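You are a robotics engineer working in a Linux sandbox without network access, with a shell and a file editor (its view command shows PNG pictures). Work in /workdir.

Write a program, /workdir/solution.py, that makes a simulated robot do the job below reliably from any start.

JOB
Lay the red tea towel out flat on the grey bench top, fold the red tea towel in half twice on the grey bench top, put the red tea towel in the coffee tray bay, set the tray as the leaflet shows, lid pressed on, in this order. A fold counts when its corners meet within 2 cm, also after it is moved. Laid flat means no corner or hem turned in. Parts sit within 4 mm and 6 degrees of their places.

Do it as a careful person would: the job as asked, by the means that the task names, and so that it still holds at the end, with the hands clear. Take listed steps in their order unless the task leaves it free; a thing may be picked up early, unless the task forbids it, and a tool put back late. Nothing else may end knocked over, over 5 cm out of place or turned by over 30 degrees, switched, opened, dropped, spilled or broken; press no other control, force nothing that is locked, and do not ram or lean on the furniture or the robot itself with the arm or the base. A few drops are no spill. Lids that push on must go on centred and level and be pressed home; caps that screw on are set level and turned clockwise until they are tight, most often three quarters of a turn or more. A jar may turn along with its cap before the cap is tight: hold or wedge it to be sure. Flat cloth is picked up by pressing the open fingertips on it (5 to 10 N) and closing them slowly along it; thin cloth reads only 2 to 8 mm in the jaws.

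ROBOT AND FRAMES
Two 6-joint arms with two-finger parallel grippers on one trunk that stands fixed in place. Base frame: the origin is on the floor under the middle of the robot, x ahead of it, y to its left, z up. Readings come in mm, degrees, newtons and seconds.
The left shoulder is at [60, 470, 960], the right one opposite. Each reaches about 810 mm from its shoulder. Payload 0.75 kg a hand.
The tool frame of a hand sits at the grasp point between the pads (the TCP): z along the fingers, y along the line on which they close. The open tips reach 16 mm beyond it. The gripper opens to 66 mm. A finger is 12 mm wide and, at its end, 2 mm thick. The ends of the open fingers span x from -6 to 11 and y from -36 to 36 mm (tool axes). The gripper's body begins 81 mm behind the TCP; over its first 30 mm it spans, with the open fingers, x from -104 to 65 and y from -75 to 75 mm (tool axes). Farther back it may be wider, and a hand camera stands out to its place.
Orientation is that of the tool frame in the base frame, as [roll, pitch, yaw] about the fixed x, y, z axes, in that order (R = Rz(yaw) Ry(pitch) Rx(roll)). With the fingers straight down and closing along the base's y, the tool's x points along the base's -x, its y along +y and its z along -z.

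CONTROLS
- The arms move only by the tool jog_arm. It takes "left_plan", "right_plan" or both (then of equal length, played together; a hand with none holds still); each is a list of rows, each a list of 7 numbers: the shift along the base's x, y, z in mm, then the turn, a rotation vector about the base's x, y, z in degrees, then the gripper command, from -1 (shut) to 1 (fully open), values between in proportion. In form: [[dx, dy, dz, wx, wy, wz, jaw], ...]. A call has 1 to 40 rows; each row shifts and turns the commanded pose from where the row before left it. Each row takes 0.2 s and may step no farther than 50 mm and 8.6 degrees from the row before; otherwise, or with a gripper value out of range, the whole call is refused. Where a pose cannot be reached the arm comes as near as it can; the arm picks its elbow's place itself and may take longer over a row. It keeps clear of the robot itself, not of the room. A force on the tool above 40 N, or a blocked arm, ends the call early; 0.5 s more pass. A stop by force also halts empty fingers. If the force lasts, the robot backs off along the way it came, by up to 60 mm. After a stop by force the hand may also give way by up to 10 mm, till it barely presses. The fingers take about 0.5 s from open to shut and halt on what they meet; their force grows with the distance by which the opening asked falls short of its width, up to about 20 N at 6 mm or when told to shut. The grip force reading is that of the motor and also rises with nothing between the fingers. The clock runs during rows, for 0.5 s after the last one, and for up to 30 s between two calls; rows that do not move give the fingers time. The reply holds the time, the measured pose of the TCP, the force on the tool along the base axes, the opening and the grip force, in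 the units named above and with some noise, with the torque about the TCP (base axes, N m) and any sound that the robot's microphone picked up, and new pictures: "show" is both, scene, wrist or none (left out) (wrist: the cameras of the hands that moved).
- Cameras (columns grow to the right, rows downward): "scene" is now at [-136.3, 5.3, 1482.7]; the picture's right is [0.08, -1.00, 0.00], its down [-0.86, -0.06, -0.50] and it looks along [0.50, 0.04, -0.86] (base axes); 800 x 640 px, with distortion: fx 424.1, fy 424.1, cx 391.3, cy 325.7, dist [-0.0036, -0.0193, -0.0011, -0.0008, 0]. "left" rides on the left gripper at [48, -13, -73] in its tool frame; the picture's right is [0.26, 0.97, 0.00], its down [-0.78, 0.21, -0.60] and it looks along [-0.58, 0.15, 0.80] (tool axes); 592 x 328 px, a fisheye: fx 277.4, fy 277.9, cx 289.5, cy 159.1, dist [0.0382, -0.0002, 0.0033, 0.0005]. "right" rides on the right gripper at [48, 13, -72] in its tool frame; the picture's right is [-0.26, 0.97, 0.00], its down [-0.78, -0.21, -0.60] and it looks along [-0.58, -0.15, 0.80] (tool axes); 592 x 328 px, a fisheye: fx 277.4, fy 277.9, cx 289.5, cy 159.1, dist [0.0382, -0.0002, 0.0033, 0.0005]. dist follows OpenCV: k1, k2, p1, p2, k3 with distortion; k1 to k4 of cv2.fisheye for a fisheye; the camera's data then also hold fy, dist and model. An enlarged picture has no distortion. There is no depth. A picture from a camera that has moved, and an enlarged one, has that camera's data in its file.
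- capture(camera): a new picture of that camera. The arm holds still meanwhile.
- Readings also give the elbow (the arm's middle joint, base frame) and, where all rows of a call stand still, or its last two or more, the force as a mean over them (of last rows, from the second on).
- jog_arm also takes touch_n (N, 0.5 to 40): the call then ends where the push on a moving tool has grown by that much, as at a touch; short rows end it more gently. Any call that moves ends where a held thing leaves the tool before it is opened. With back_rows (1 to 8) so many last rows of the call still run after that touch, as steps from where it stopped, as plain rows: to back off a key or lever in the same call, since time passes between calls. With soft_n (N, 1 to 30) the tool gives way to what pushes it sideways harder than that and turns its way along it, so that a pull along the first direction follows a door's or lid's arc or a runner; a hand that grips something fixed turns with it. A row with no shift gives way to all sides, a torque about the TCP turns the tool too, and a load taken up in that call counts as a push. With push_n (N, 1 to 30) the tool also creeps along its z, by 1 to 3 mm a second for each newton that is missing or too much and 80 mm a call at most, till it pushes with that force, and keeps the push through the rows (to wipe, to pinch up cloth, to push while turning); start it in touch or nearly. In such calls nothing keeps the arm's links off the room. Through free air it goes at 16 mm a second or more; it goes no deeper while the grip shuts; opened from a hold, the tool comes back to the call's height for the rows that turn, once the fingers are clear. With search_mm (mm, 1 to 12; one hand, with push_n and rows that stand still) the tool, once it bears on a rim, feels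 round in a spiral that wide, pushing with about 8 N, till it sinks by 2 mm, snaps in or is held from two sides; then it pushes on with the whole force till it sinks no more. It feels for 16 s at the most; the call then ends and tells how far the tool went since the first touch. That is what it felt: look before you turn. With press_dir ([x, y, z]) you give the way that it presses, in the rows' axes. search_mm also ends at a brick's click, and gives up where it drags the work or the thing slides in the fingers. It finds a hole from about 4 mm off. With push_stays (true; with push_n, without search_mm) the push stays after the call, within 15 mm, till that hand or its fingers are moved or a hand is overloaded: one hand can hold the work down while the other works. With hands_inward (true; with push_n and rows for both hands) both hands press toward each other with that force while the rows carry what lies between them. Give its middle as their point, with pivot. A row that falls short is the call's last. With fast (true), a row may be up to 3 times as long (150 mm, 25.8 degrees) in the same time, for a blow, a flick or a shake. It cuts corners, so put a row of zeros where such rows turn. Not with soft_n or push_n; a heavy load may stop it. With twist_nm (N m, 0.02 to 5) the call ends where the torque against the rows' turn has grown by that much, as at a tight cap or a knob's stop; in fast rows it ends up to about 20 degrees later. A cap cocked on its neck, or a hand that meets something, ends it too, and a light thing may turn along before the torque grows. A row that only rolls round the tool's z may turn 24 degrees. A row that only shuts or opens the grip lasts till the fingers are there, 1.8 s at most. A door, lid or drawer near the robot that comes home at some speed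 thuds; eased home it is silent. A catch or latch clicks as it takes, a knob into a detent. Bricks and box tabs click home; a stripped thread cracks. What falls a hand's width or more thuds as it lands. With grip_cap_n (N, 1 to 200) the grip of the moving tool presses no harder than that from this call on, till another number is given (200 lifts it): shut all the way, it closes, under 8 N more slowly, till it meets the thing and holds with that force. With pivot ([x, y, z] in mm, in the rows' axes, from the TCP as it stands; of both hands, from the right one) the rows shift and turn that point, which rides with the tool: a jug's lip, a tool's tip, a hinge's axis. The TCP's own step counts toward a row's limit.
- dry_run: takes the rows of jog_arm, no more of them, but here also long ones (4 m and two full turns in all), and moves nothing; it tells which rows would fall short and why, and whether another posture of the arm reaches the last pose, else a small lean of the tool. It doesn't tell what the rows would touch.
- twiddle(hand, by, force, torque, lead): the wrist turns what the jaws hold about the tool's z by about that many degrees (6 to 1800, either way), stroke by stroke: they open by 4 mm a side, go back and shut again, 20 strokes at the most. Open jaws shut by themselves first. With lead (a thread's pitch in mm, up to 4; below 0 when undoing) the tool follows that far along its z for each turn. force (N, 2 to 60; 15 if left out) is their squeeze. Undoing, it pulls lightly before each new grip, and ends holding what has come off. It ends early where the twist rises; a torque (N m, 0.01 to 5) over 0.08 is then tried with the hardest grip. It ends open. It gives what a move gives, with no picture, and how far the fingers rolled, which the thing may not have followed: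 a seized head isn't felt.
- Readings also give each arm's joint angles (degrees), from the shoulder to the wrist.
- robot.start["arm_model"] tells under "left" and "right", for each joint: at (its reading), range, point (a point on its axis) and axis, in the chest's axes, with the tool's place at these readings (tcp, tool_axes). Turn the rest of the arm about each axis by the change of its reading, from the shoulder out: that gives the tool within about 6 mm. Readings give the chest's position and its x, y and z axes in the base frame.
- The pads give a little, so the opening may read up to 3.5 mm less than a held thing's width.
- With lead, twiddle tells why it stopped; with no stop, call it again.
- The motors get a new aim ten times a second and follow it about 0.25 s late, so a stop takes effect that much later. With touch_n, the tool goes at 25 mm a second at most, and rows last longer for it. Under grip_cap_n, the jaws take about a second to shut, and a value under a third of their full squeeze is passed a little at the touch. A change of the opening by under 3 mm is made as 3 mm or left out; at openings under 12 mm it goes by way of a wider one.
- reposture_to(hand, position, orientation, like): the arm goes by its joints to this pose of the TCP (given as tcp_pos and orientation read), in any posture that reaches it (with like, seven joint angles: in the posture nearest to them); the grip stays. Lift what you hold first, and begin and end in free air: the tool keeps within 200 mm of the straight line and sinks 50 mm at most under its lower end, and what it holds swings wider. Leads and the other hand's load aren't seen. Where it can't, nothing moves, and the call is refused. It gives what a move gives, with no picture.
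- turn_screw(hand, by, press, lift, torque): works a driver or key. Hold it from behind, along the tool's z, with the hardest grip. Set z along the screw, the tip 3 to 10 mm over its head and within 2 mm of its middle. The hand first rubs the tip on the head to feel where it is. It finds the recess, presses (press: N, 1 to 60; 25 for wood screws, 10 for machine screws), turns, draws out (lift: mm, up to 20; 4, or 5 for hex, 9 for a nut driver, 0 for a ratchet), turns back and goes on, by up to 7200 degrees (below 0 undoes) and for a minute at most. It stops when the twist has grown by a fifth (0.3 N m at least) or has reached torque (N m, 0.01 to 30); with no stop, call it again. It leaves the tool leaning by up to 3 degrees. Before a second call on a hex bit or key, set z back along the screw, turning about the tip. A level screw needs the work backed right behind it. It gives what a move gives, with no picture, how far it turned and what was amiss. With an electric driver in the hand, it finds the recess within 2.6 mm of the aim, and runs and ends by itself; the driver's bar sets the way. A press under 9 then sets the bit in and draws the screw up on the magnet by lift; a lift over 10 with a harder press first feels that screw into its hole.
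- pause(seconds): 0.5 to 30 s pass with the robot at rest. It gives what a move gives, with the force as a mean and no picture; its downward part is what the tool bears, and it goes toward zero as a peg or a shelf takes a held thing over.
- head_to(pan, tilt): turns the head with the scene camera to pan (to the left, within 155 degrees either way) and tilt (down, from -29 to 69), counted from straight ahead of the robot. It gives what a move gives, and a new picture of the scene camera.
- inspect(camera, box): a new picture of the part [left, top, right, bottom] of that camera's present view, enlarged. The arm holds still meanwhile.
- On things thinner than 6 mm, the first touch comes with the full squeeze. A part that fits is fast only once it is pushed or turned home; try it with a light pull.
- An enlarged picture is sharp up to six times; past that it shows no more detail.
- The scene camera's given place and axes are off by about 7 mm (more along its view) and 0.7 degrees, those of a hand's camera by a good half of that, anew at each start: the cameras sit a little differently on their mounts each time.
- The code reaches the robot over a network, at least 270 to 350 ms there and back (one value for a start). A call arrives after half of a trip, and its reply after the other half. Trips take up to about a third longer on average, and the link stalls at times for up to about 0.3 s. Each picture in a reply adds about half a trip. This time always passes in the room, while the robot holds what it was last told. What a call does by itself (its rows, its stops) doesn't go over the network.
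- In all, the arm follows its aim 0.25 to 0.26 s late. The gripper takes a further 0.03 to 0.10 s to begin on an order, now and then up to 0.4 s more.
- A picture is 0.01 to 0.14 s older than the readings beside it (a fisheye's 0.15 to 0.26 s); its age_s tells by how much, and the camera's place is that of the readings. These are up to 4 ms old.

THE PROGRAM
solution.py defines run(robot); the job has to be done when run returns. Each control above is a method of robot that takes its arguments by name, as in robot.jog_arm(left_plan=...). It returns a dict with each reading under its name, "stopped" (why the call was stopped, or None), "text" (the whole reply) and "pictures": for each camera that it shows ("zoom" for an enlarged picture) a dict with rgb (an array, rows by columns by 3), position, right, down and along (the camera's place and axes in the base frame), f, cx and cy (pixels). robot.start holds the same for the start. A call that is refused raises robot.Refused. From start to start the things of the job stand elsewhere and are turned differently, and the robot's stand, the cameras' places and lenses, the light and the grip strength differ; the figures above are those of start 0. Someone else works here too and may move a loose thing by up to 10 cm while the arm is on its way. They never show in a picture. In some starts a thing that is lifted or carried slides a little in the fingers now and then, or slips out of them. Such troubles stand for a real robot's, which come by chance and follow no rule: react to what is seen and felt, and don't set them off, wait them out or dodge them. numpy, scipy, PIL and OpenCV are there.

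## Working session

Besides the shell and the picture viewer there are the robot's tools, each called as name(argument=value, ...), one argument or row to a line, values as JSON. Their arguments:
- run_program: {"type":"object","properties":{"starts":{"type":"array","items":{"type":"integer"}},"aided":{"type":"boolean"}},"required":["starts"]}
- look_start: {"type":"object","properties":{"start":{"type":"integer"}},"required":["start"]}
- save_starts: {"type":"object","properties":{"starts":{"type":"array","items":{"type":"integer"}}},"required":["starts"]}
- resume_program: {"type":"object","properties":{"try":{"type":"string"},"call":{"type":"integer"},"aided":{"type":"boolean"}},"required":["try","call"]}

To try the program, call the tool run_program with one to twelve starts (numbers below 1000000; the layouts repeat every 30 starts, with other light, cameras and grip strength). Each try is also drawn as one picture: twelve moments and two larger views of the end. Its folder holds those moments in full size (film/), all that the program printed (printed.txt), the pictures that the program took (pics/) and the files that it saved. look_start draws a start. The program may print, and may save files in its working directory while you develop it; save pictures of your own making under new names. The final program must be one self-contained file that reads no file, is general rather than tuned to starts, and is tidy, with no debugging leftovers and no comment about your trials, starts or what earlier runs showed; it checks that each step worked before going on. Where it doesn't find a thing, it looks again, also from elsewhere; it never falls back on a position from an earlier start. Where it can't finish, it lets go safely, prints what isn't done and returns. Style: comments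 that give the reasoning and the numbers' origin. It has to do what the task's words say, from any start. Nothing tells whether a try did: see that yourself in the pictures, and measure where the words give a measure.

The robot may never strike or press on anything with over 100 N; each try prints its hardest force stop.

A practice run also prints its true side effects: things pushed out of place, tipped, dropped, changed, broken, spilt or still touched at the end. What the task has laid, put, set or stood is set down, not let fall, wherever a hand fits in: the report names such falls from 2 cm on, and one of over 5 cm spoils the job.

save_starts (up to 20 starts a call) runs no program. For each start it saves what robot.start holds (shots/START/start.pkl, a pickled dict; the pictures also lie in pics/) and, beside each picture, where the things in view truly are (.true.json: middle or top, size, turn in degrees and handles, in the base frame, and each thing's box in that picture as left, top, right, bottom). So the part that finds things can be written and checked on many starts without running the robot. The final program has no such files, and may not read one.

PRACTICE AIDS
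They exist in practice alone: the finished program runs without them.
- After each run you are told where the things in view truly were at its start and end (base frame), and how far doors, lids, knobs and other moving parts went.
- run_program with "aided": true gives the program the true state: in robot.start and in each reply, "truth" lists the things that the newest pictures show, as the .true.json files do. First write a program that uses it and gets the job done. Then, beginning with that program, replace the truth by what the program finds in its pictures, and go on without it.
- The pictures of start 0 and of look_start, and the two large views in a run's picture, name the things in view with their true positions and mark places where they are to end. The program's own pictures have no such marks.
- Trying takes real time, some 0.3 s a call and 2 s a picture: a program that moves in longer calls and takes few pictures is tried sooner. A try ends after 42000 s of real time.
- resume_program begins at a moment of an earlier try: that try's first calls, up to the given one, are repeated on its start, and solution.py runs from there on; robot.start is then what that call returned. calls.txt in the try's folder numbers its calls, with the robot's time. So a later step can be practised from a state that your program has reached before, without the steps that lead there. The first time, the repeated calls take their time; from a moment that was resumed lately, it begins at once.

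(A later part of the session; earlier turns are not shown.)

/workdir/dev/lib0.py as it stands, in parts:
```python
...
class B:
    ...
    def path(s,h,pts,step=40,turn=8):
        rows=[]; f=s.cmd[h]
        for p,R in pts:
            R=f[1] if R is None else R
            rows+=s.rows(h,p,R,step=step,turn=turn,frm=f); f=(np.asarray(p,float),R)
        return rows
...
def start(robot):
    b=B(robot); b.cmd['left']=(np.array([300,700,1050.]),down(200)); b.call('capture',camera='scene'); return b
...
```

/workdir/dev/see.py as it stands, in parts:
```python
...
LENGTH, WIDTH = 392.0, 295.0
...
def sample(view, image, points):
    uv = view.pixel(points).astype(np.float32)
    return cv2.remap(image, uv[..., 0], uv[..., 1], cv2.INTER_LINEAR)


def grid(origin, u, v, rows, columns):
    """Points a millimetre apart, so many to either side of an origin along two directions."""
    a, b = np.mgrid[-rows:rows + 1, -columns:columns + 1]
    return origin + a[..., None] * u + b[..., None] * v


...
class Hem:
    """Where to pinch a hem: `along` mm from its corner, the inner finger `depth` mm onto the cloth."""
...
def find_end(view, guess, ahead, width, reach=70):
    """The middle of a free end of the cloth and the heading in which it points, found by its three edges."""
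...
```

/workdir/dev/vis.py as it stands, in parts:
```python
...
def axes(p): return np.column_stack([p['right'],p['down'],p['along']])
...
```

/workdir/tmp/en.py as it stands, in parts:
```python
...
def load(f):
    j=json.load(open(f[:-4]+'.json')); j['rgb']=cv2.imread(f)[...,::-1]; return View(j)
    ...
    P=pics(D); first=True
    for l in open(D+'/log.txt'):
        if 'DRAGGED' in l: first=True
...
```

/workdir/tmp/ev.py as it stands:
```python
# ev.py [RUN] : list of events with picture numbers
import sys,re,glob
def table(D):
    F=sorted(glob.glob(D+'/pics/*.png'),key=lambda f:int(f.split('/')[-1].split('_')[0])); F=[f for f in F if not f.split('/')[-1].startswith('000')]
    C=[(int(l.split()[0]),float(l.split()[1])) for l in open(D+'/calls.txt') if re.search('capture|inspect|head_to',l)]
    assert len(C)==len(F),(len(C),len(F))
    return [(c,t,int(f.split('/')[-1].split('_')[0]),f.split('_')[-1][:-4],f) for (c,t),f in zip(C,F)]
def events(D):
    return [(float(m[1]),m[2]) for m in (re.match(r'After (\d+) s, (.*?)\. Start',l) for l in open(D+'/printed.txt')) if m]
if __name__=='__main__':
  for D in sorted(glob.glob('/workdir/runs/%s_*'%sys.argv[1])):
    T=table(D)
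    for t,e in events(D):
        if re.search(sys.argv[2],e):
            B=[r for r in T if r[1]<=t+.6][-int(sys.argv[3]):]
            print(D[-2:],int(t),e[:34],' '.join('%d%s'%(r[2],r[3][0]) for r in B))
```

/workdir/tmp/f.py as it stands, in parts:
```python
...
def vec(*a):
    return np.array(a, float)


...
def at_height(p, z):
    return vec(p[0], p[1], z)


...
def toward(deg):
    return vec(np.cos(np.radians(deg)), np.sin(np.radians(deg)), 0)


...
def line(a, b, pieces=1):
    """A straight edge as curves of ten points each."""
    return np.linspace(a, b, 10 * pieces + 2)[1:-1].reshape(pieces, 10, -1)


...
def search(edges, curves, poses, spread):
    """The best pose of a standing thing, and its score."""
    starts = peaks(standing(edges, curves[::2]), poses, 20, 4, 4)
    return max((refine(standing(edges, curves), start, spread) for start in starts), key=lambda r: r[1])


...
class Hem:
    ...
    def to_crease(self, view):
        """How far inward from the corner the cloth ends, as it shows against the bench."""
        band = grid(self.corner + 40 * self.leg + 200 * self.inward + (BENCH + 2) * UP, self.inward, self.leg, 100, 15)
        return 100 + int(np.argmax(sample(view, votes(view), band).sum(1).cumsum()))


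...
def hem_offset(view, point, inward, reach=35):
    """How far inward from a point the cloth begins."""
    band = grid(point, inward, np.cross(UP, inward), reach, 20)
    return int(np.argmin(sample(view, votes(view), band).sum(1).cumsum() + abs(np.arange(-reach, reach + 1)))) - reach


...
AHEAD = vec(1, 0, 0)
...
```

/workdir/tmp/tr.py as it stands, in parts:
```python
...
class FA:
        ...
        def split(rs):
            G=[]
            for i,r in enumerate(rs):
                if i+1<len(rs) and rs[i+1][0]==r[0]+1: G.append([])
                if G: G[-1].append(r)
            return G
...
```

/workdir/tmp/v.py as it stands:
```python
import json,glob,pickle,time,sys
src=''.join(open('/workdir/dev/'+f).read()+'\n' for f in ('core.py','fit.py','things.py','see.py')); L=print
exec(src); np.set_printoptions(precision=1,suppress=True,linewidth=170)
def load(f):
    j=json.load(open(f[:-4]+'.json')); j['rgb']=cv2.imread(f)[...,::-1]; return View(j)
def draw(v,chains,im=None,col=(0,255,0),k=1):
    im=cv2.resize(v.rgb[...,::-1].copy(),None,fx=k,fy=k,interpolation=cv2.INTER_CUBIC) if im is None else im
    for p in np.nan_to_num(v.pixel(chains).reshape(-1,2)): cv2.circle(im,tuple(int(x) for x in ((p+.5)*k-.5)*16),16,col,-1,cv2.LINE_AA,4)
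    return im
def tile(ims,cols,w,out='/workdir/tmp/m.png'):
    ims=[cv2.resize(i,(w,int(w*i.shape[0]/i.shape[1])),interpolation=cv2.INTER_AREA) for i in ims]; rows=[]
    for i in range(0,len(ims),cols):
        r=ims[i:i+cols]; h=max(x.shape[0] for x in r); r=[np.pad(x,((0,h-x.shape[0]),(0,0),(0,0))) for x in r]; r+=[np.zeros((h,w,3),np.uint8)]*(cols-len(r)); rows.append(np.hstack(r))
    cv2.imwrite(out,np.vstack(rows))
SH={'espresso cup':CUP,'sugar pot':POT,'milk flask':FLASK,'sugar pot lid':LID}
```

View /workdir/tmp/m.png

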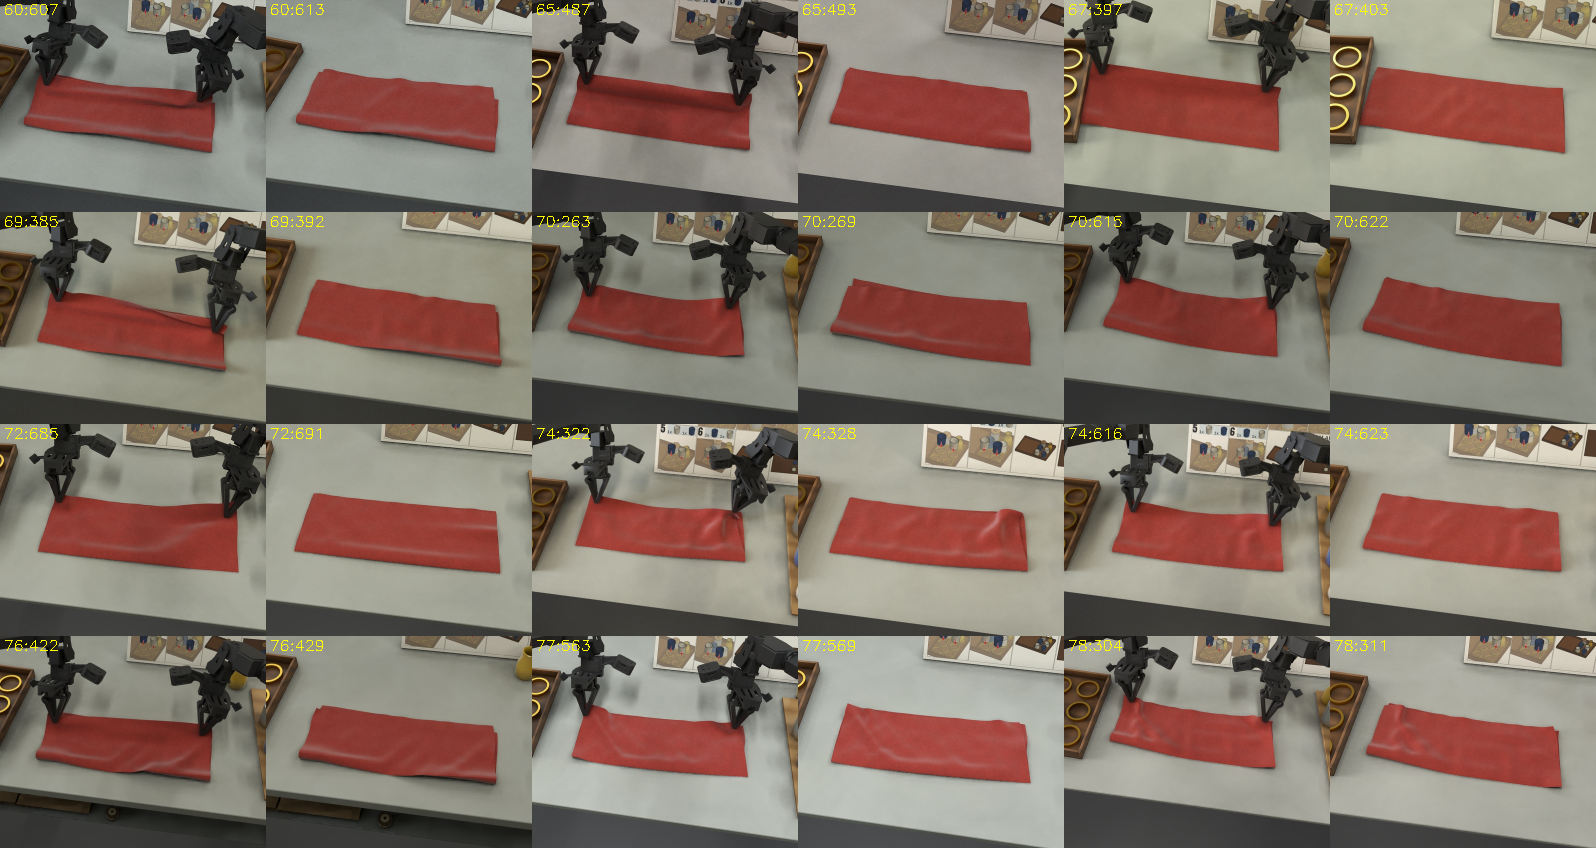

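```bash
cd /workdir; grep -n -A24 "^def find_end" dev/see.py | cut -c1-150; cat > tmp/rc.py <<'E'
import sys; sys.path.insert(0,'/workdir/tmp')
from en import *
from ev import table
def folds(run):
  for D in sorted(glob.glob('/workdir/runs/%s_*'%run)):
    T=table(D); s=''.join(r[3][0] for r in T)
    for m in re.finditer(r'zlr(z+)lrlrz?szzz',s): yield D,T[m.start():m.end()],len(m[1])
if __name__=='__main__':
  ims=[]
  for D,T,n in folds('175'):
    v0=load(T[0][4]); c=v0.ground(vec(400,320),740) if hasattr(v0,'ground') else None
    ray=v0.axes[:,2]; c=v0.position+ray*(740-v0.position[2])/ray[2]
    end,ahead=find_end(v0,c+50*AHEAD,0,LENGTH); vv=toward(ahead+90); u=toward(ahead)
    for r in (T[0],T[3],T[2+n]):
        v=load(r[4]); im=sample(v,v.rgb,grid(at_height(end-70*u,742),-u,-vv,125,230))[...,::-1].copy()
        for x in (55,55+147): cv2.line(im,(0,x),(460,x),(0,255,255),1)
        cv2.putText(im,'%s:%d %.1f'%(D[-2:],r[2],ahead),(3,14),0,.5,(0,255,255),1); ims.append(cv2.resize(im,(266,145),interpolation=cv2.INTER_AREA))
  cv2.imwrite('/workdir/tmp/m.png',np.vstack([np.hstack(ims[i:i+6]) for i in range(0,len(ims),6)]))
E
python3 tmp/rc.py
```

```text
225:def find_end(view, guess, ahead, width, reach=70):
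226-    """The middle of a free end of the cloth and the heading in which it points, found by its three edges."""
227-    seen, half = votes(view), int(width / 2)
228-    a, b = np.mgrid[-55:56, -half - 10:half + 11]
229-    outside = np.maximum(a, abs(b) - width / 2)
230-    template = np.where(abs(outside) < 10, -np.sign(outside), 0).astype(np.float32)
231-
232-    def match(ahead):
233-        u, v = toward(ahead), toward(ahead + 90)
234-        plan = sample(view, seen, grid(at_height(guess, BENCH + 2), u, v, 55 + reach, half + 10 + reach))
235-        _, score, _, (j, i) = cv2.minMaxLoc(cv2.matchTemplate(plan, template, cv2.TM_CCORR))
236-        return score / abs(template).sum(), flat(guess) + (i - reach) * u + (j - reach) * v, ahead
237-    score, end, ahead = max(map(match, ahead + np.arange(-24, 25)), key=lambda found: found[0])
238-    L('   end %.2f'%score,end[:2],'%.0f'%ahead,'guess off',(end-guess)[:2]) #D
239-    if score < 0.3:
240-        raise Undone("the towel's far end does not lie flat")
241-    return end, ahead
242-
243-
244-class Piece:
245-    """The folded towel as the head sees it: the least rectangle round it, lengthwise along about a heading."""
246-
247-    def __init__(self, spread, ahead):
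248-        def extent(ahead):
249-            return np.percentile(spread.ring @ about_z(ahead)[:, :2], (3, 97), axis=0)
   end 0.18 [653.5  45.8] 0 guess off [ 23. -66.]Traceback (most recent call last):
  File "/workdir/tmp/rc.py", line 13, in <module>
    end,ahead=find_end(v0,c+50*AHEAD,0,LENGTH); vv=toward(ahead+90); u=toward(ahead)
              ~~~~~~~~^^^^^^^^^^^^^^^^^^^^^^^^
  File "<string>", line 930, in find_end
en.Undone: the towel's far end does not lie flat
```

View /workdir/tmp/m.png

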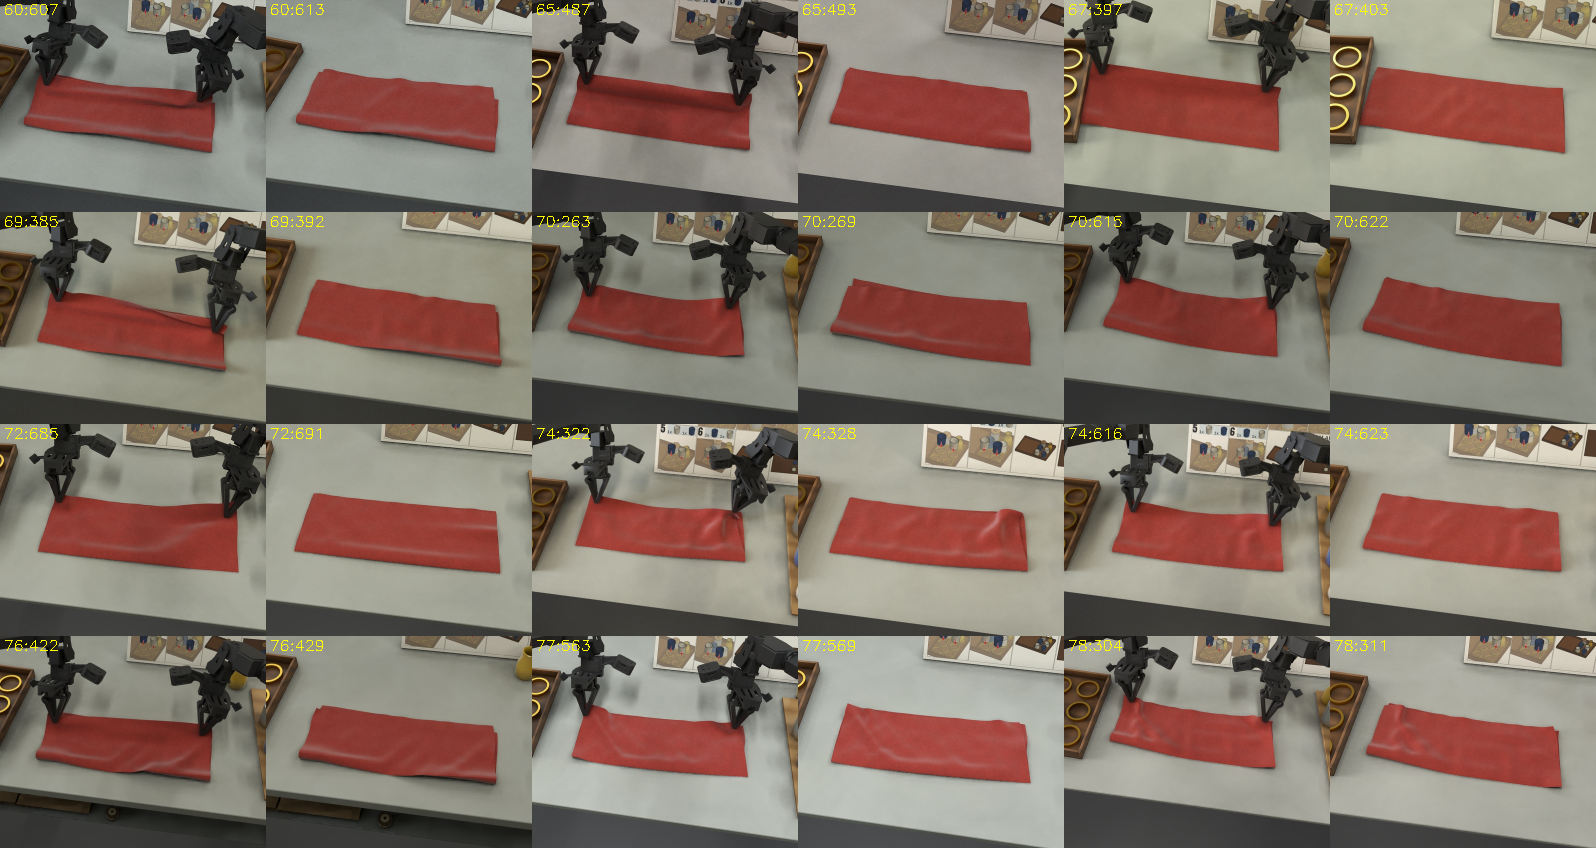

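```bash
cd /workdir; cat > tmp/rc.py <<'E'
import sys; sys.path.insert(0,'/workdir/tmp')
from en import *
import en
en.L=lambda *a:None
from ev import table
def folds(run):
  for D in sorted(glob.glob('/workdir/runs/%s_*'%run)):
    T=table(D); txt=open(D+'/log.txt').read()
    for m in re.finditer(r'(\d+) HELD 1\n(?:.*\n){0,3}? +end \S+ \[ *(\S+) +(\S+?) *\] (\S+).*\n((?:.*\n){0,14}?)(\d+) FOLD1(.*)',txt):
        R=[r for r in T if int(m[1])<r[0]<=int(m[6])]
        yield D,R,vec(float(m[2]),float(m[3]),0),m
if __name__=='__main__':
  ims=[]
  for D,T,g,m in folds(sys.argv[1]):
    Z=[r for r in T if r[3]=='zoom']; v0=load(Z[0][4])
    end,ahead=find_end(v0,g,0,LENGTH); vv=toward(ahead+90); u=toward(ahead)
    print(D[-2:],end[:2].round(),g[:2],ahead,m[4],re.findall('aim (.*)',m[5]),m[7][-14:])
    for r in (Z[0],Z[1],Z[-3]):
        v=load(r[4]); im=sample(v,v.rgb,grid(at_height(end-70*u,742),-u,-vv,125,230))[...,::-1].copy()
        for x in (55,55+147): cv2.line(im,(0,x),(460,x),(0,255,255),1)
        cv2.putText(im,'%s:%d %.1f'%(D[-2:],r[2],ahead),(3,14),0,.6,(0,255,255),2); ims.append(cv2.resize(im,(320,175),interpolation=cv2.INTER_AREA))
  while len(ims)%6: ims.append(0*ims[0])
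  cv2.imwrite('/workdir/tmp/m.png',np.vstack([np.hstack(ims[i:i+6]) for i in range(0,len(ims),6)]))
E
python3 tmp/rc.py 175
```

```text
60 [463. 136.] [463.  134.7] 0 0 ['[24.  3.] [4. 4.]', '[29.  4.] [ 0. 12.]', '[29.  4.] [-1. 13.]']  GAP 13.0 34.0
65 [476.   9.] [476.  10.] 0 0 ['[ 4. -1.] [-7. -2.]', '[ 5. -2.] [-6. -2.]', '[ 5. -2.] [-6. -3.]'] 52 GAP 6.0 8.0
67 [478.  13.] [478.1  11.7] 3 3 ['[17.   0.9] [ 1.2 -2.9]', '[21.5 10.1] [ 0.4 -7. ]', '[24.2 15.3] [ 0.3 -5. ]'] 52 GAP 3.0 5.0
69 [451. -10.] [451.3  -9. ] -4 -4 ['[15.5  5.9] [ 11.1 -12.8]', '[17.4  4.8] [ 11.1 -12.8]', '[18.3  3.7] [ 12.3 -10.9]'] 2 GAP 4.0 18.0
70 [479.  48.] [478.   41.7] 0 0 ['[10. -8.] [-10.   4.]', '[11. -9.] [-11.   3.]', '[12. -8.] [-11.   3.]'] 0 GAP 6.0 21.0
70 [487.  37.] [487.1  35.5] -2 -2 ['[  4.6 -11.2] [-7.   0.2]', '[  6.6 -10.2] [-7.   0.2]', '[  7.6 -10.3] [-7.  -0.8]'] 51 GAP 6.0 7.0
72 [486.  72.] [485.8  71.3] -1 -1 ['[ -6.3 -14.9] [ -6.2 -12.9]', '[ -9.2 -12.8] [ -3.3 -16.9]', '[ -8.2 -13.9] [ -3.3 -16.9]'] 52 GAP 4.0 7.0
74 [486.  77.] [485.6  76.7] 3 3 ['[5.7 5.3] [4.7 5.3]', '[10.6  7.6] [2.7 5.2]', '[12.6  7.7] [2.7 5.2]'] 0 GAP 5.0 23.0
74 [468.  63.] [468.   63.4] 0 0 ['[6. 3.] [4. 3.]', '[8. 3.] [3. 3.]', '[9. 3.] [3. 3.]'] 50 GAP 5.0 6.0
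76 [481.  96.] [481.2  96. ] -1 -1 ['[15.  -2.3] [ -3.2 -10.9]', '[15.9 -6.3] [ -2.2 -11. ]', '[15.9 -7.3] [ -2.2 -12. ]']  GAP 20.0 22.0
77 [487.  41.] [486.8  41.3] 1 1 ['[-2.9 -6.1] [ -6.7 -18.1]', '[-1.9 -5. ] [  0.3 -17. ]', '[-3.9 -5.1] [  1.3 -15. ]']  GAP 10.0 11.0
78 [515.   3.] [515.2   4.8] -3 -2 ['[-15.5 -14.5] [-31.9   2.1]', '[-18.5 -15.4] [-30.1  -3. ]', '[-18.5 -14.4] [-30.2  -4.9]']  GAP 12.0 19.0
```

View /workdir/tmp/m.png

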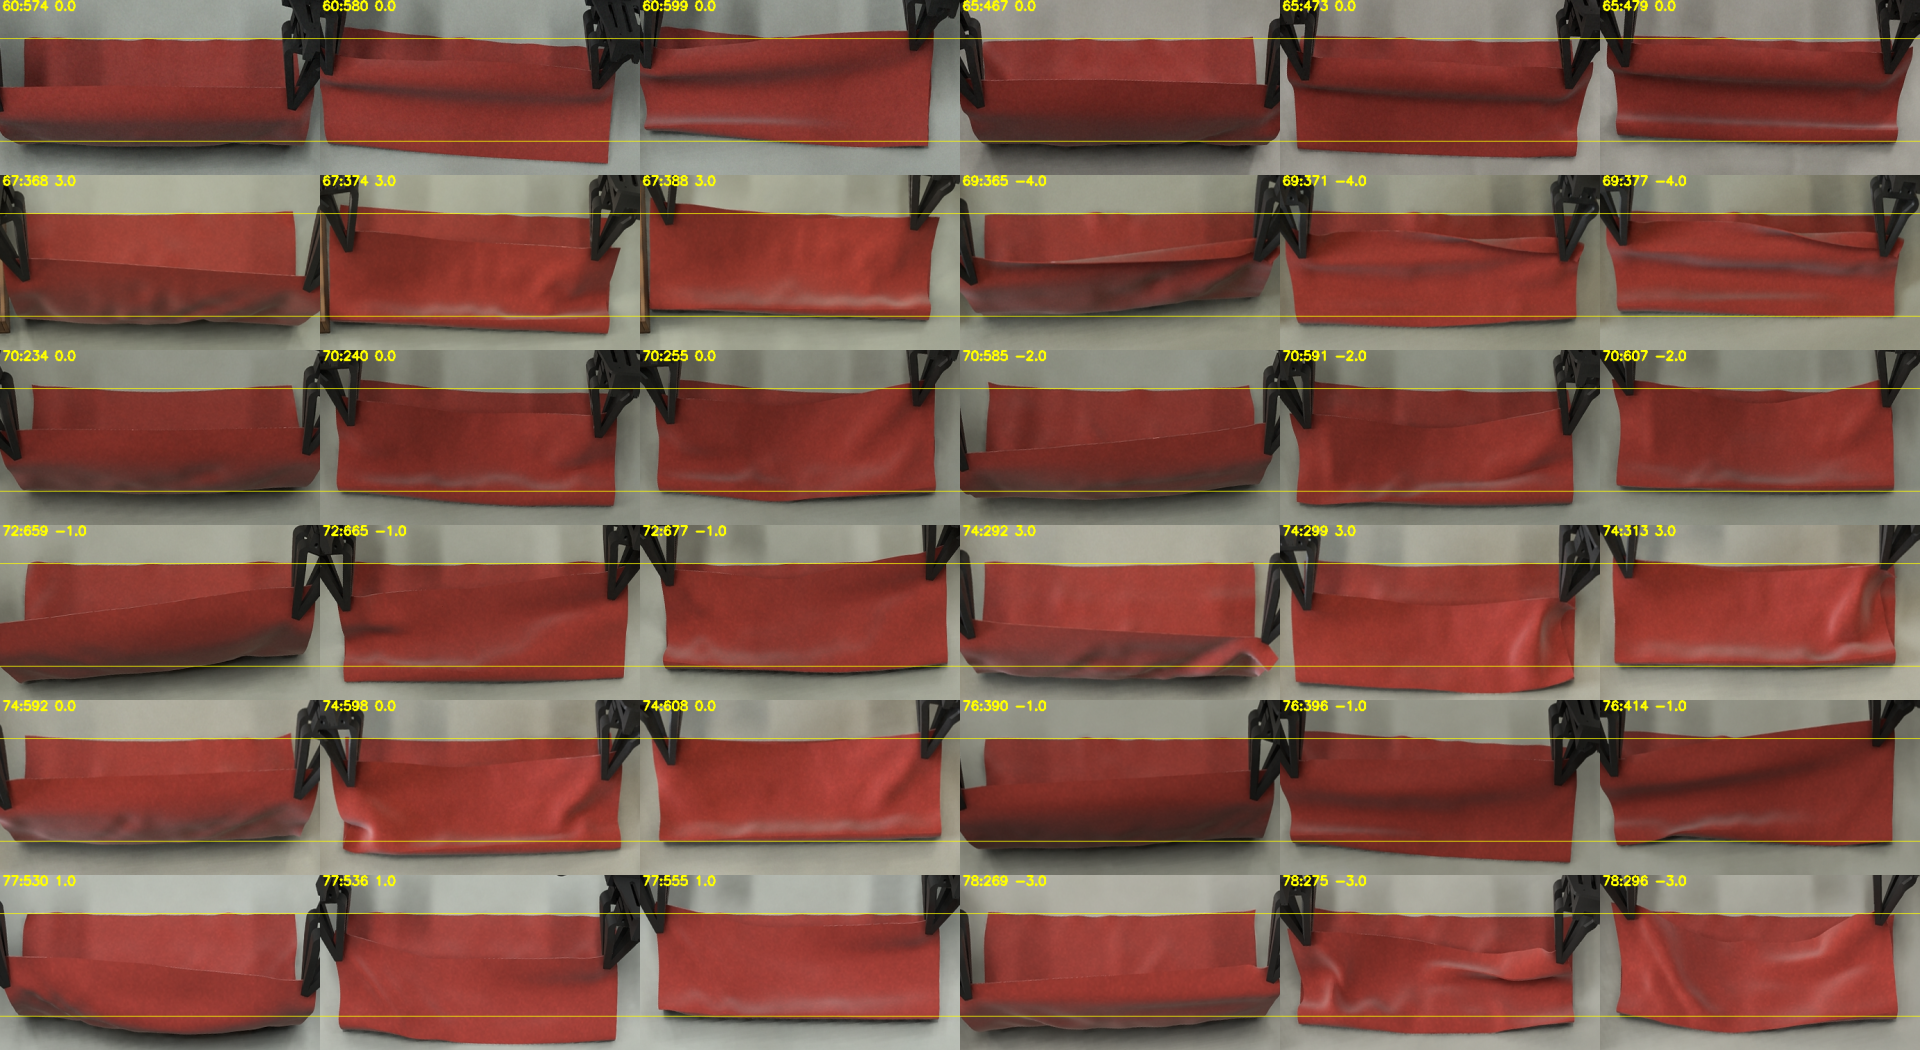

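```bash
cd /workdir; python3 - <<'E'
import glob,re
for D in sorted(glob.glob('runs/17[05]_*')):
    Ls=open(D+'/log.txt').read().split('\n')
    for i,l in enumerate(Ls):
        if 'HELD 2' in l:
            j=i
            while j<len(Ls)-1 and 'FOLD2' not in Ls[j]: j+=1
            if j-i>30 or 'FOLD2' not in Ls[j]: continue
            print('##',D[-2:], ' | '.join(re.sub(r' +',' ',x).strip() for x in Ls[i-4:j+1] if re.search('HOLD|UV|aim',x)))
E
python3 tmp/sh.py 175 "FOLD2" -4,-3,-2,0 4; grep -n -A14 "^def votes\|^def hem_offset" dev/see.py | cut -c1-140
```

```text
## 41 HOLD l a14 d28 w 2.7 f 31 | HOLD r a19 d28 w 2.4 f 31 (-6 0 24) (-6 3 34) | aim [1.4 1.4] [-9.9 2.7] | aim [1.4 1.4] [-8.6 4.1] | aim [0.7 0.7] [-2.8 -1.5] | aim [0.7 2.1] [-2.8 -0. ] | 283 UV (0 0 1) (-54 4 43) (-53 3 49) (1 6 2) top 49 MAX 72 | 289 FOLD2 t=565 UV (0 0 1) (-11 2 6) (0 1 3) (2 6 2) top 26 MAX 14
## 42 HOLD l a14 d28 w 2.0 f 30 | HOLD r a19 d28 w 2.2 f 32 (15 0 25) (-9 1 37) | aim [ 9.3 -3.1] [-9. -3.9] | aim [ 4.5 -5.5] [-7.6 -3.9] | aim [ 3.1 -5.5] [-6.9 -3.1] | aim [ 2.4 -6.3] [-7. -1.7] | 339 UV (-0 5 3) (-50 27 53) (-51 -1 51) (0 0 1) top 53 MAX 77 | 345 FOLD2 t=699 UV (-10 -9 3) (0 0 1) (-14 -6 8) (-11 -14 1) top 31 MAX 17
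## 44 HOLD l a14 d28 w 2.4 f 14 | HOLD r a19 d28 w 2.4 f 33 (-11 3 36) (-7 0 29) | aim [0. 0.] [-11.6 -5.9] | aim [-1.3 -1.5] [-10.9 -5.1] | aim [-1.9 -2.3] [ -0.4 -12.8] | aim [-1.2 -2.9] [ 0.3 -13.4] | 282 UV (-52 -1 52) (0 3 3) (0 0 1) (-52 -1 46) top 52 MAX 73 | 288 FOLD2 t=548 UV (4 5 3) (-0 2 3) (0 0 1) (-5 11 6) top 31 MAX 13
## 45 HOLD l a14 d28 w 2.0 f 26 | HOLD r a19 d28 w 2.7 f 26 (-1 2 24) (1 -1 25) | aim [-0.5 3.6] [ 3.4 -2.4] | aim [0.2 2.8] [ 2.7 -1.6] | aim [0.1 1.4] [ 2.7 -1.6] | aim [0.8 0.7] [ 3.5 -1. ] | 374 UV (-46 5 45) (1 0 3) (0 0 1) (-49 5 46) top 46 MAX 66 | 380 FOLD2 t=741 UV (-5 0 4) (2 1 3) (0 0 1) (-6 4 6) top 16 MAX 9
## 49 HOLD l a14 d28 w 3.0 f 20 | HOLD r a19 d28 w 2.5 f 20 (11 5 25) (-6 2 33) | aim [-5.5 1.4] [-18.7 3.9] | aim [-5.8 -0. ] [-17.7 2.2] | aim [-5.8 -0. ] [-15.3 0.2] | aim [-7.2 0.3] [-16.3 1.9] | 328 UV (1 3 9) (-52 10 52) (-55 -8 48) (0 0 2) top 53 MAX 73 | 334 FOLD2 t=618 UV (1 2 7) (8 9 6) (-4 3 8) (0 0 1) top 30 MAX 13
## 50 HOLD l a14 d28 w 1.6 f 33 | HOLD r a19 d28 w 2.7 f 33 (-9 3 33) (-11 5 34) | aim [10.1 6.7] [-4.4 -4.1] | aim [10.8 6. ] [-2.2 -2. ] | aim [12.2 5.9] [-0. -1.4] | aim [12.2 5.9] [ 9.6 -8.8] | 364 UV (0 0 1) (-61 -8 49) (-57 -10 50) (-1 1 3) top 50 MAX 78 | 370 FOLD2 t=753 UV (0 0 1) (-21 -11 5) (-18 -14 3) (1 2 3) top 19 MAX 26
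## 50 HOLD l a14 d28 w 3.0 f 4 | HOLD r a19 d28 w 2.4 f 33 (1 2 37) (-0 6 47) | aim [10.7 7.5] [-5.1 -1.6] | aim [12.1 7.4] [-1.4 0.1] | aim [12.7 6.6] [0.9 2. ] | aim [13.5 7.2] [3.1 2.5] | 638 UV (0 0 1) (-59 2 58) (-57 8 64) (-14 -1 3) top 64 MAX 85 | 644 FOLD2 t=1302 UV (0 0 1) (-13 -3 6) (-1 -0 3) (-13 -0 3) top 32 MAX 14
## 51 HOLD l a14 d28 w 1.9 f 33 | HOLD r a19 d28 w 2.6 f 33 (-14 -3 29) (-12 1 30) | aim [ 4.2 18.8] [ 8.4 19.1] | aim [ 7.8 18.3] [ 7.7 19.8] | aim [ 9.3 17. ] [ 7.7 19.8] | aim [10.7 17.2] [22.2 6. ] | 402 UV (0 0 2) (-52 -17 43) (-49 -15 47) (-3 -1 7) top 47 MAX 68 | 408 FOLD2 t=822 UV (0 0 1) (-8 -9 4) (5 -3 4) (-2 -1 2) top 35 MAX 15
## 52 HOLD l a14 d28 w 2.3 f 7 | HOLD r a19 d28 w 2.5 f 33 (1 -2 21) (-2 -1 20) | aim [33.9 13.4] [29.6 18.9] | aim [49.1 26.3] [44.9 31.9] | aim [64.4 39.3] [58.3 47.2] | aim [69.9 43.6] [65. 54.9] | 422 UV (0 0 2) (-39 7 43) (-38 5 40) (1 5 3) top 43 MAX 57 | 428 FOLD2 t=843 UV (0 0 1) (-8 5 6) (-8 2 4) (2 4 2) top 19 MAX 11
## 65 HOLD l a14 d28 w 2.4 f 13 | HOLD r a21 d28 w 2.4 f 33 (3 -3 23) (7 -1 28) | aim [-2.8 -1.4] [-0.7 -3.5] | aim [-2.8 -2.8] [-0.7 -6.4] | aim [-2.8 -2.8] [ 2.1 -10.6] | aim [-2.1 -3.5] [ 1.4 -9.9] | 502 UV (0 0 1) (-45 6 45) (-45 8 51) (-6 -4 4) top 51 MAX 67 | 508 FOLD2 t=983 UV (0 0 1) (1 -1 8) (15 3 1) (-6 -3 3) top 25 MAX 22
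## 67 HOLD l a14 d28 w 2.1 f 34 | HOLD r a21 d28 w 2.5 f 33 (-10 3 28) (-8 4 34) | aim [ 9.3 -9.3] [-7. -4.] | aim [ 6.2 -6.6] [-6.3 -8.4] | aim [ 4.2 -5.6] [ -1.9 -12.6] | aim [ 3. -4.] [ -0.7 -14.2] | 416 UV (0 0 3) (-46 -0 45) (-46 3 50) (-6 -6 3) top 50 MAX 66 | 422 FOLD2 t=794 UV (0 0 1) (-9 11 7) (7 11 3) (-6 -6 2) top 27 MAX 21
## 70 HOLD l a14 d28 w 2.4 f 12 | HOLD r a21 d28 w 2.4 f 33 (-2 -3 25) (-12 0 30) | aim [ -1. -10.6] [ 1.4 -1.5] | aim [ -2.4 -10.5] [ 6.1 -10.8] | aim [ -3.8 -10.5] [ 6.1 -10.8] | aim [ -3.8 -10.5] [ 4. -10.] | 628 UV (0 0 5) (-39 8 44) (-37 2 46) (3 4 5) top 46 MAX 57 | 634 FOLD2 t=1161 UV (0 0 5) (-61 3 10) (-47 1 24) (4 5 5) top 39 MAX 65
## 74 HOLD l a14 d28 w 2.4 f 6 | HOLD r a21 d28 w 2.4 f 33 (-7 4 35) (-4 0 31) | aim [4.2 5.7] [-1.4 2.8] | aim [3.5 5. ] [-0.7 2.1] | aim [3.5 5. ] [ 3.6 -2.1] | aim [3.5 5. ] [ 4.3 -1.4] | 344 UV (-47 6 52) (-2 -1 4) (0 0 1) (-47 7 50) top 52 MAX 69 | 350 FOLD2 t=679 UV (0 0 1) (-18 -21 4) (-14 -21 1) (-7 15 6) top 32 MAX 38
## 74 HOLD l a14 d28 w 2.4 f 5 | HOLD r a21 d28 w 2.4 f 33 (-3 3 38) (-4 1 32) | aim [3.5 6.4] [-1.5 4.2] | aim [2.8 5.7] [-2.2 4.9] | aim [2.8 5.7] [3.5 0.7] | aim [3.5 5. ] [2.1 2.1] | 628 UV (-52 5 55) (-4 0 3) (0 0 1) (-54 2 51) top 55 MAX 75 | 634 FOLD2 t=1237 UV (5 10 4) (-4 0 3) (0 0 1) (-5 20 6) top 21 MAX 22
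## 77 HOLD l a14 d28 w 1.8 f 33 | HOLD r a21 d28 w 2.5 f 33 (4 2 22) (5 -2 23) | aim [ 1.6 -9.3] [ -1.3 -12. ] | aim [ 0.2 -9.2] [ 0.1 -12. ] | aim [-0.5 -9.9] [ 0.1 -12. ] | aim [-1.2 -9.1] [ 13.5 -25.5] | 579 UV (7 -5 16) (-33 0 47) (-36 2 47) (0 0 11) top 47 MAX 53 | 585 FOLD2 t=1093 UV (6 -3 13) (9 7 10) (8 12 10) (0 0 9) top 15 MAX 15
6
16:def votes(view):
17-    """1 on cloth, -1 on bare bench, 0 where the dark fingers hide which it is."""
18-    cloth, light = red(view), view.rgb.max(2)
19-    bare = (light > 0.4 * np.percentile(light, 90)) & (cloth == 0)
20-    return cloth.astype(np.float32) - cv2.erode(bare.astype(np.uint8), np.ones((3, 3), np.uint8))
21-
22-
23-def sample(view, image, points):
24-    uv = view.pixel(points).astype(np.float32)
25-    return cv2.remap(image, uv[..., 0], uv[..., 1], cv2.INTER_LINEAR)
26-
27-
28-def grid(origin, u, v, rows, columns):
29-    """Points a millimetre apart, so many to either side of an origin along two directions."""
30-    a, b = np.mgrid[-rows:rows + 1, -columns:columns + 1]
--
162:def hem_offset(view, point, inward, reach=35):
163-    """How far inward from a point the cloth begins."""
164-    band = grid(point, inward, np.cross(UP, inward), reach, 20)
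165-    return int(np.argmin(sample(view, votes(view), band).sum(1).cumsum() + abs(np.arange(-reach, reach + 1)))) - reach
166-
167-
168-class Pleat(Patch):
169-    """Where to pinch up a pleat square to a hem, which makes an arch of the hem."""
170-
171-    sweep, push = 0, 10
172-
173-    def __init__(self, point, across):
174-        super().__init__(point + 14 * across, np.cross(UP, across))
175-        self.across = across
176-
```

View /workdir/tmp/m.png

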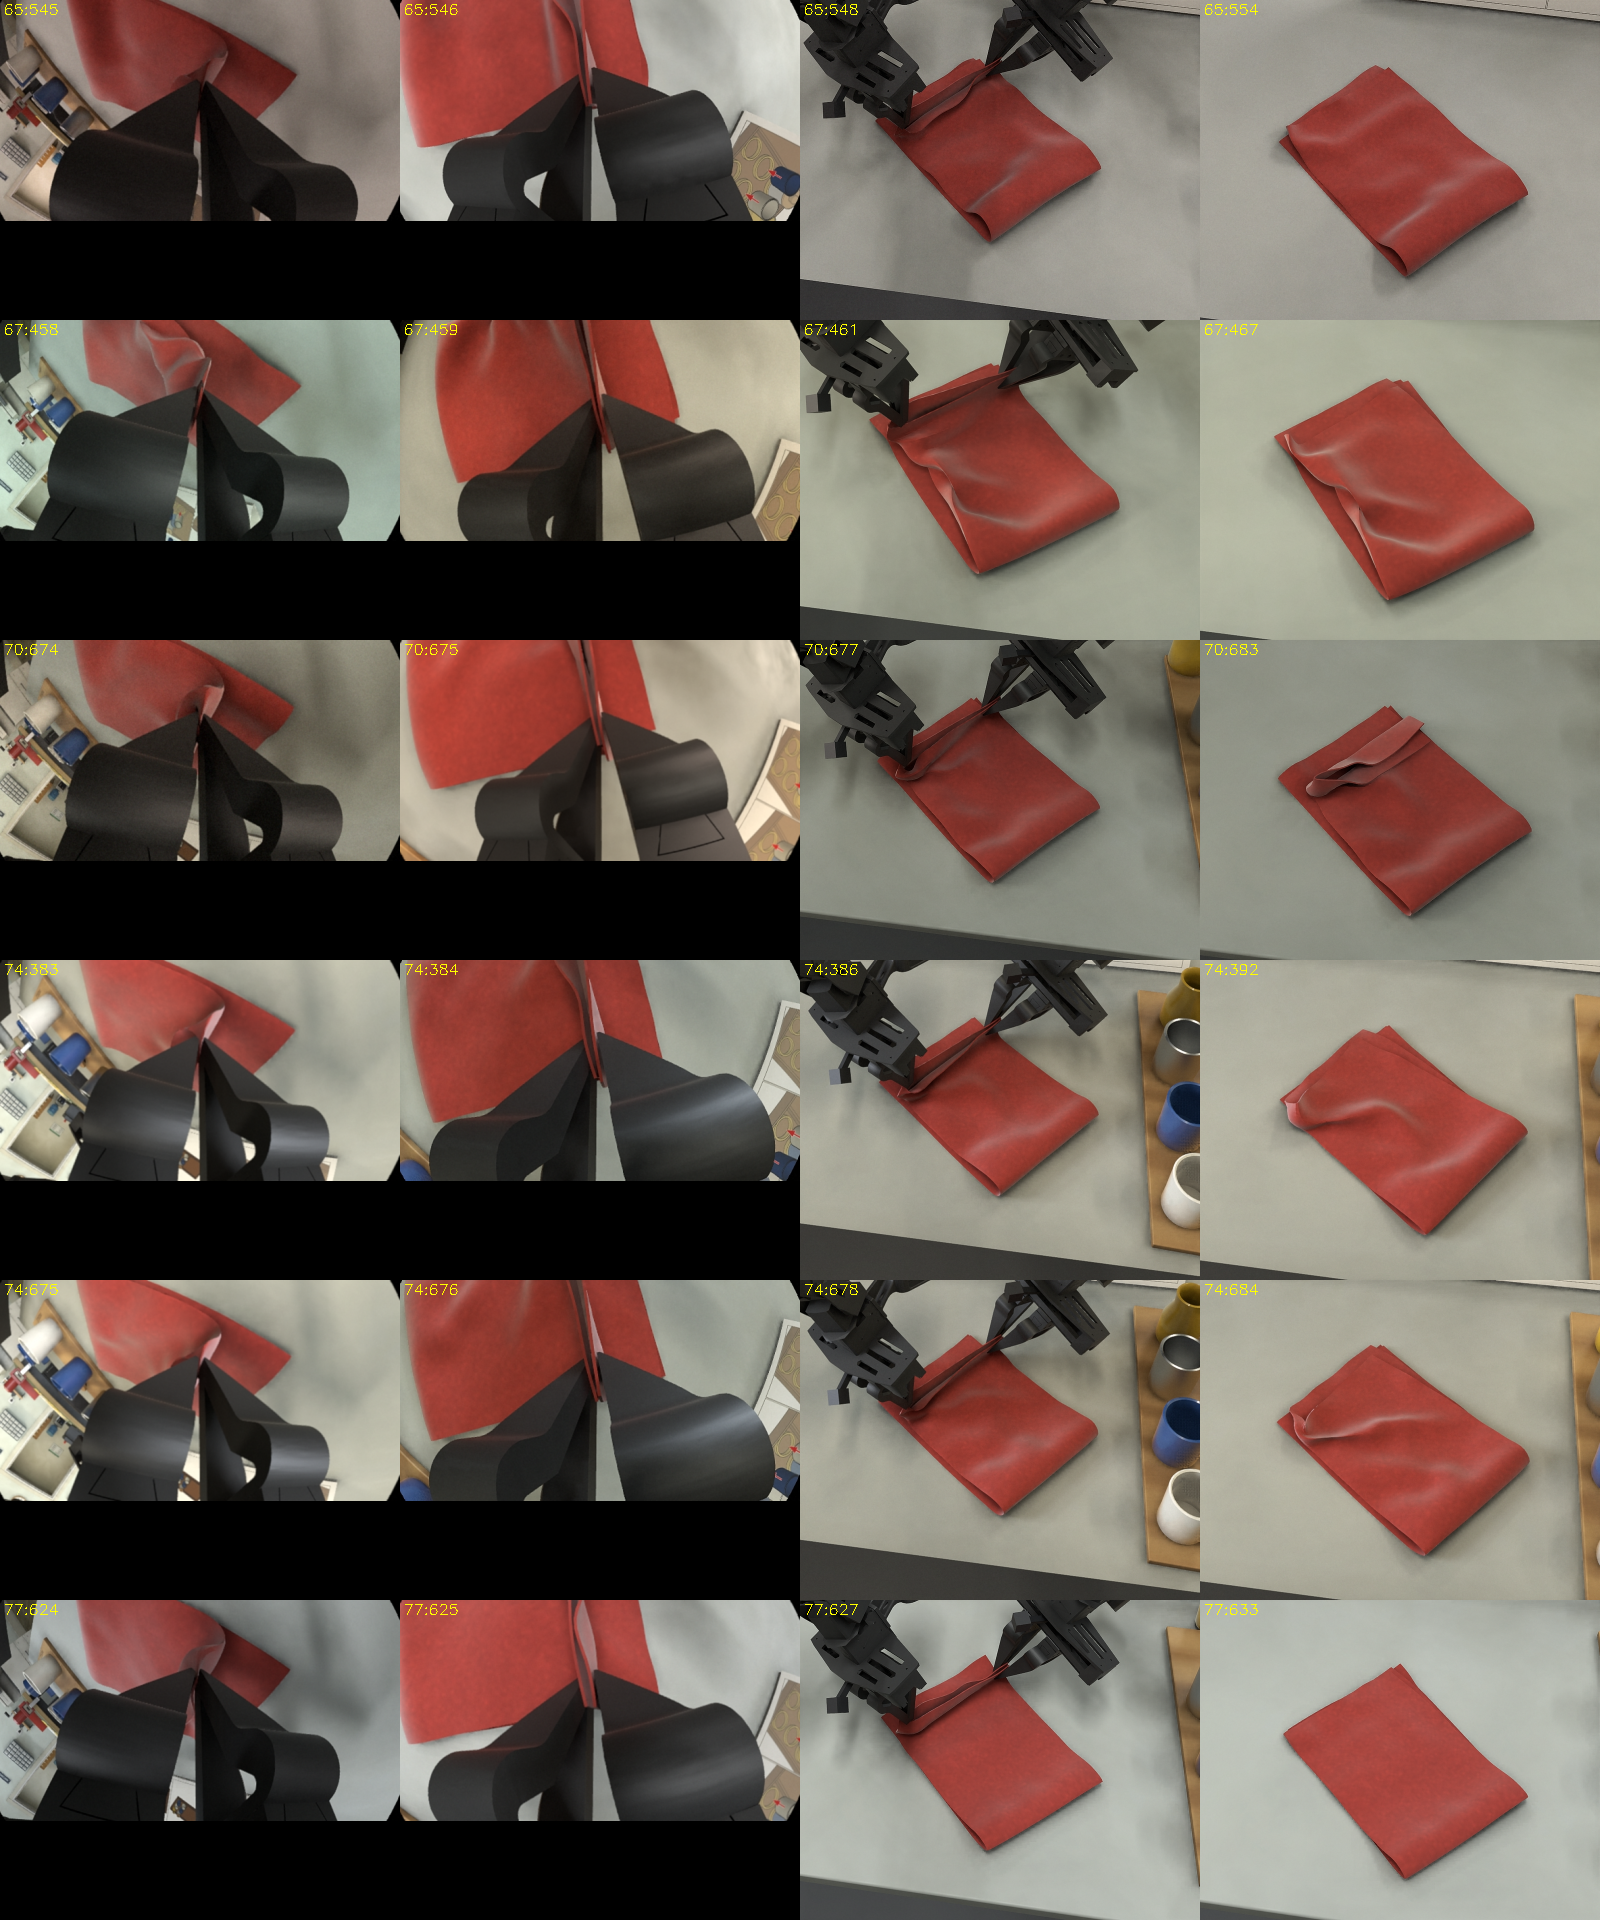

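```bash
cd /workdir; cat > tmp/rc2.py <<'E'
import sys; sys.path.insert(0,'/workdir/tmp')
from rc import *
for run in ('170','175'):
  for D,T,g,m in folds(run):
    Z=[r for r in T if r[3]=='zoom']; v0=load(Z[0][4])
    end,ahead=find_end(v0,g,0,LENGTH); vv=toward(ahead+90); u=toward(ahead)
    V=[load(r[4]) for r in Z[1:-2]]; o=''
    for side,nm in ((1,'l'),(-1,'r')):
        h=Hem(end+side*LENGTH/2*vv,-side*vv,-u)
        off=hem_offset(V[0],at_height(h.corner+55*h.leg,742),h.inward,22); h.corner=h.corner+off*h.inward
        sh=re.findall(nm+r'(\d+):',m[5])
        o+='\n      %s off %3d: '%(nm,off)+' '.join('%s:%d'%(sh[k] if k<len(sh) else '',h.to_crease(v)) for k,v in enumerate(V))
    print(D[-2:],m[7][-14:],o)
E
python3 tmp/rc2.py
```

```text
41 51 GAP 7.0 8.0 
      l off  -3: 81:162 75:162 68:161 63:159 56:154
      r off  -2: 81:163 74:164 68:164 62:162 55:152
42 51 GAP 7.0 8.0 
      l off   0: 79:167 75:163 69:162 65:162 59:163 52:163 46:164 40:164 34:164 28:145
      r off  -3: 82:164 75:162 68:157 :157 :156 :155 :155 :155 :155 :154
43  GAP 19.0 20.0 
      l off  -2: 80:166 75:161 69:156 :155 :157 :156
      r off   0: 82:167 75:166 69:167 63:162 57:158 52:153
44 50 GAP 4.0 8.0 
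      l off  -4: 81:172 75:167 69:167 62:168 57:168 50:165 45:157
      r off  -2: 80:165 75:166 69:164 63:162 57:156 :155 :151
45 51 GAP 2.0 4.0 
      l off  -3: 81:164 75:164 70:165 63:165 57:164 51:143
      r off  -2: 81:169 75:169 69:168 63:167 57:167 51:148
47  GAP 69.0 73.0 
      l off  -9: 79:170 73:170 68:171 62:168 56:162 :160 :158 :153
      r off   0: 80:169 78:169 72:169 66:169 59:170 54:170 48:163 42:152
49 51 GAP 3.0 7.0 
      l off  -2: 80:163 74:163 68:160 62:156 56:149 :148
      r off  -2: 81:165 75:165 69:165 64:164 57:158 51:150
50 52 GAP 4.0 4.0 
      l off  -6: 80:165 74:165 67:163 62:153
      r off   2: 81:162 75:154 70:147 :148
50 1 GAP 8.0 14.0 
      l off -16: 81:166 :165 :166 :166 :157
      r off   8: 83:162 76:162 71:162 64:161 59:143
51 53 GAP 2.0 4.0 
      l off  -3: 81:170 74:169 68:168 62:149
      r off  -1: 82:167 74:167 69:165 62:149
52 2 GAP 3.0 11.0 
      l off -10: 81:173 76:166 71:165 65:165 59:165 53:166 46:164 41:152 :149 :148
      r off   7: 80:169 73:169 68:169 62:168 56:162 50:156 44:150 38:150 32:151 25:150
60  GAP 13.0 34.0 
      l off -13: 80:169 73:166 :158 :153 :152 :150 :150 :150 :149 :150
      r off  10: 77:168 72:150 65:149 59:150 53:150 48:151 41:150 36:150 30:149 25:146
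65 52 GAP 6.0 8.0 
      l off  -5: 82:166 75:166 69:162 63:147
      r off   2: 82:168 74:168 68:167 63:148
67 52 GAP 3.0 5.0 
      l off  -8: 80:165 74:164 68:164 62:163 55:163 49:162 44:158 :147
      r off   5: 79:166 73:166 67:166 62:167 54:167 48:165 43:161 37:146
69 2 GAP 4.0 18.0 
      l off  -3: 82:161 76:161 69:156 63:143
      r off   2: 81:152 76:146 :145 :146
70 0 GAP 6.0 21.0 
      l off -11: 80:161 :162 :161 :162 :161 :161 :161 :162
      r off   5: 80:163 73:164 67:164 61:164 56:162 50:157 43:150 37:146
70 51 GAP 6.0 7.0 
      l off  -7: 80:174 76:168 70:161 64:162 59:162 52:162 47:162 41:162 35:151
      r off   3: 80:163 74:164 68:163 61:162 56:159 49:152 43:146 :145 :144
72 52 GAP 4.0 7.0 
      l off  -2: 79:171 74:171 70:172 64:172 58:171 52:168 46:152
      r off  -4: 80:170 74:168 67:165 61:161 55:156 :155 :155
74 0 GAP 5.0 23.0 
      l off  -3: 81:177 74:172 68:166 63:164 56:165 50:164 44:161 37:148
      r off  -1: 80:180 73:173 67:167 61:165 56:165 50:165 43:164 37:147
74 50 GAP 5.0 6.0 
      l off  -1: 81:166 75:166 69:166 62:165 56:164 51:150
      r off  -1: 79:162 73:163 68:163 62:162 56:159 51:145
76  GAP 20.0 22.0 
      l off  -9: 81:163 :163 :163 :163 :163 :163 :160 :160 :160 :159
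      r off   8: 79:168 72:166 68:162 61:156 55:151 49:150 43:150 37:150 31:148 25:144
77  GAP 10.0 11.0 
      l off  -3: 81:173 75:169 68:169 63:169 57:167 51:162 44:155 :155 :154 :151
      r off   2: 81:182 79:182 74:173 68:166 62:163 56:163 49:164 44:164 38:161 32:151
78  GAP 12.0 19.0 
      l off  -5: 76:167 72:167 68:167 61:167 55:168 49:166 43:160 :160 :160 :159 :159
      r off   3: 81:159 82:163 75:163 70:162 64:163 58:163 52:163 47:161 40:158 35:154 28:150
```

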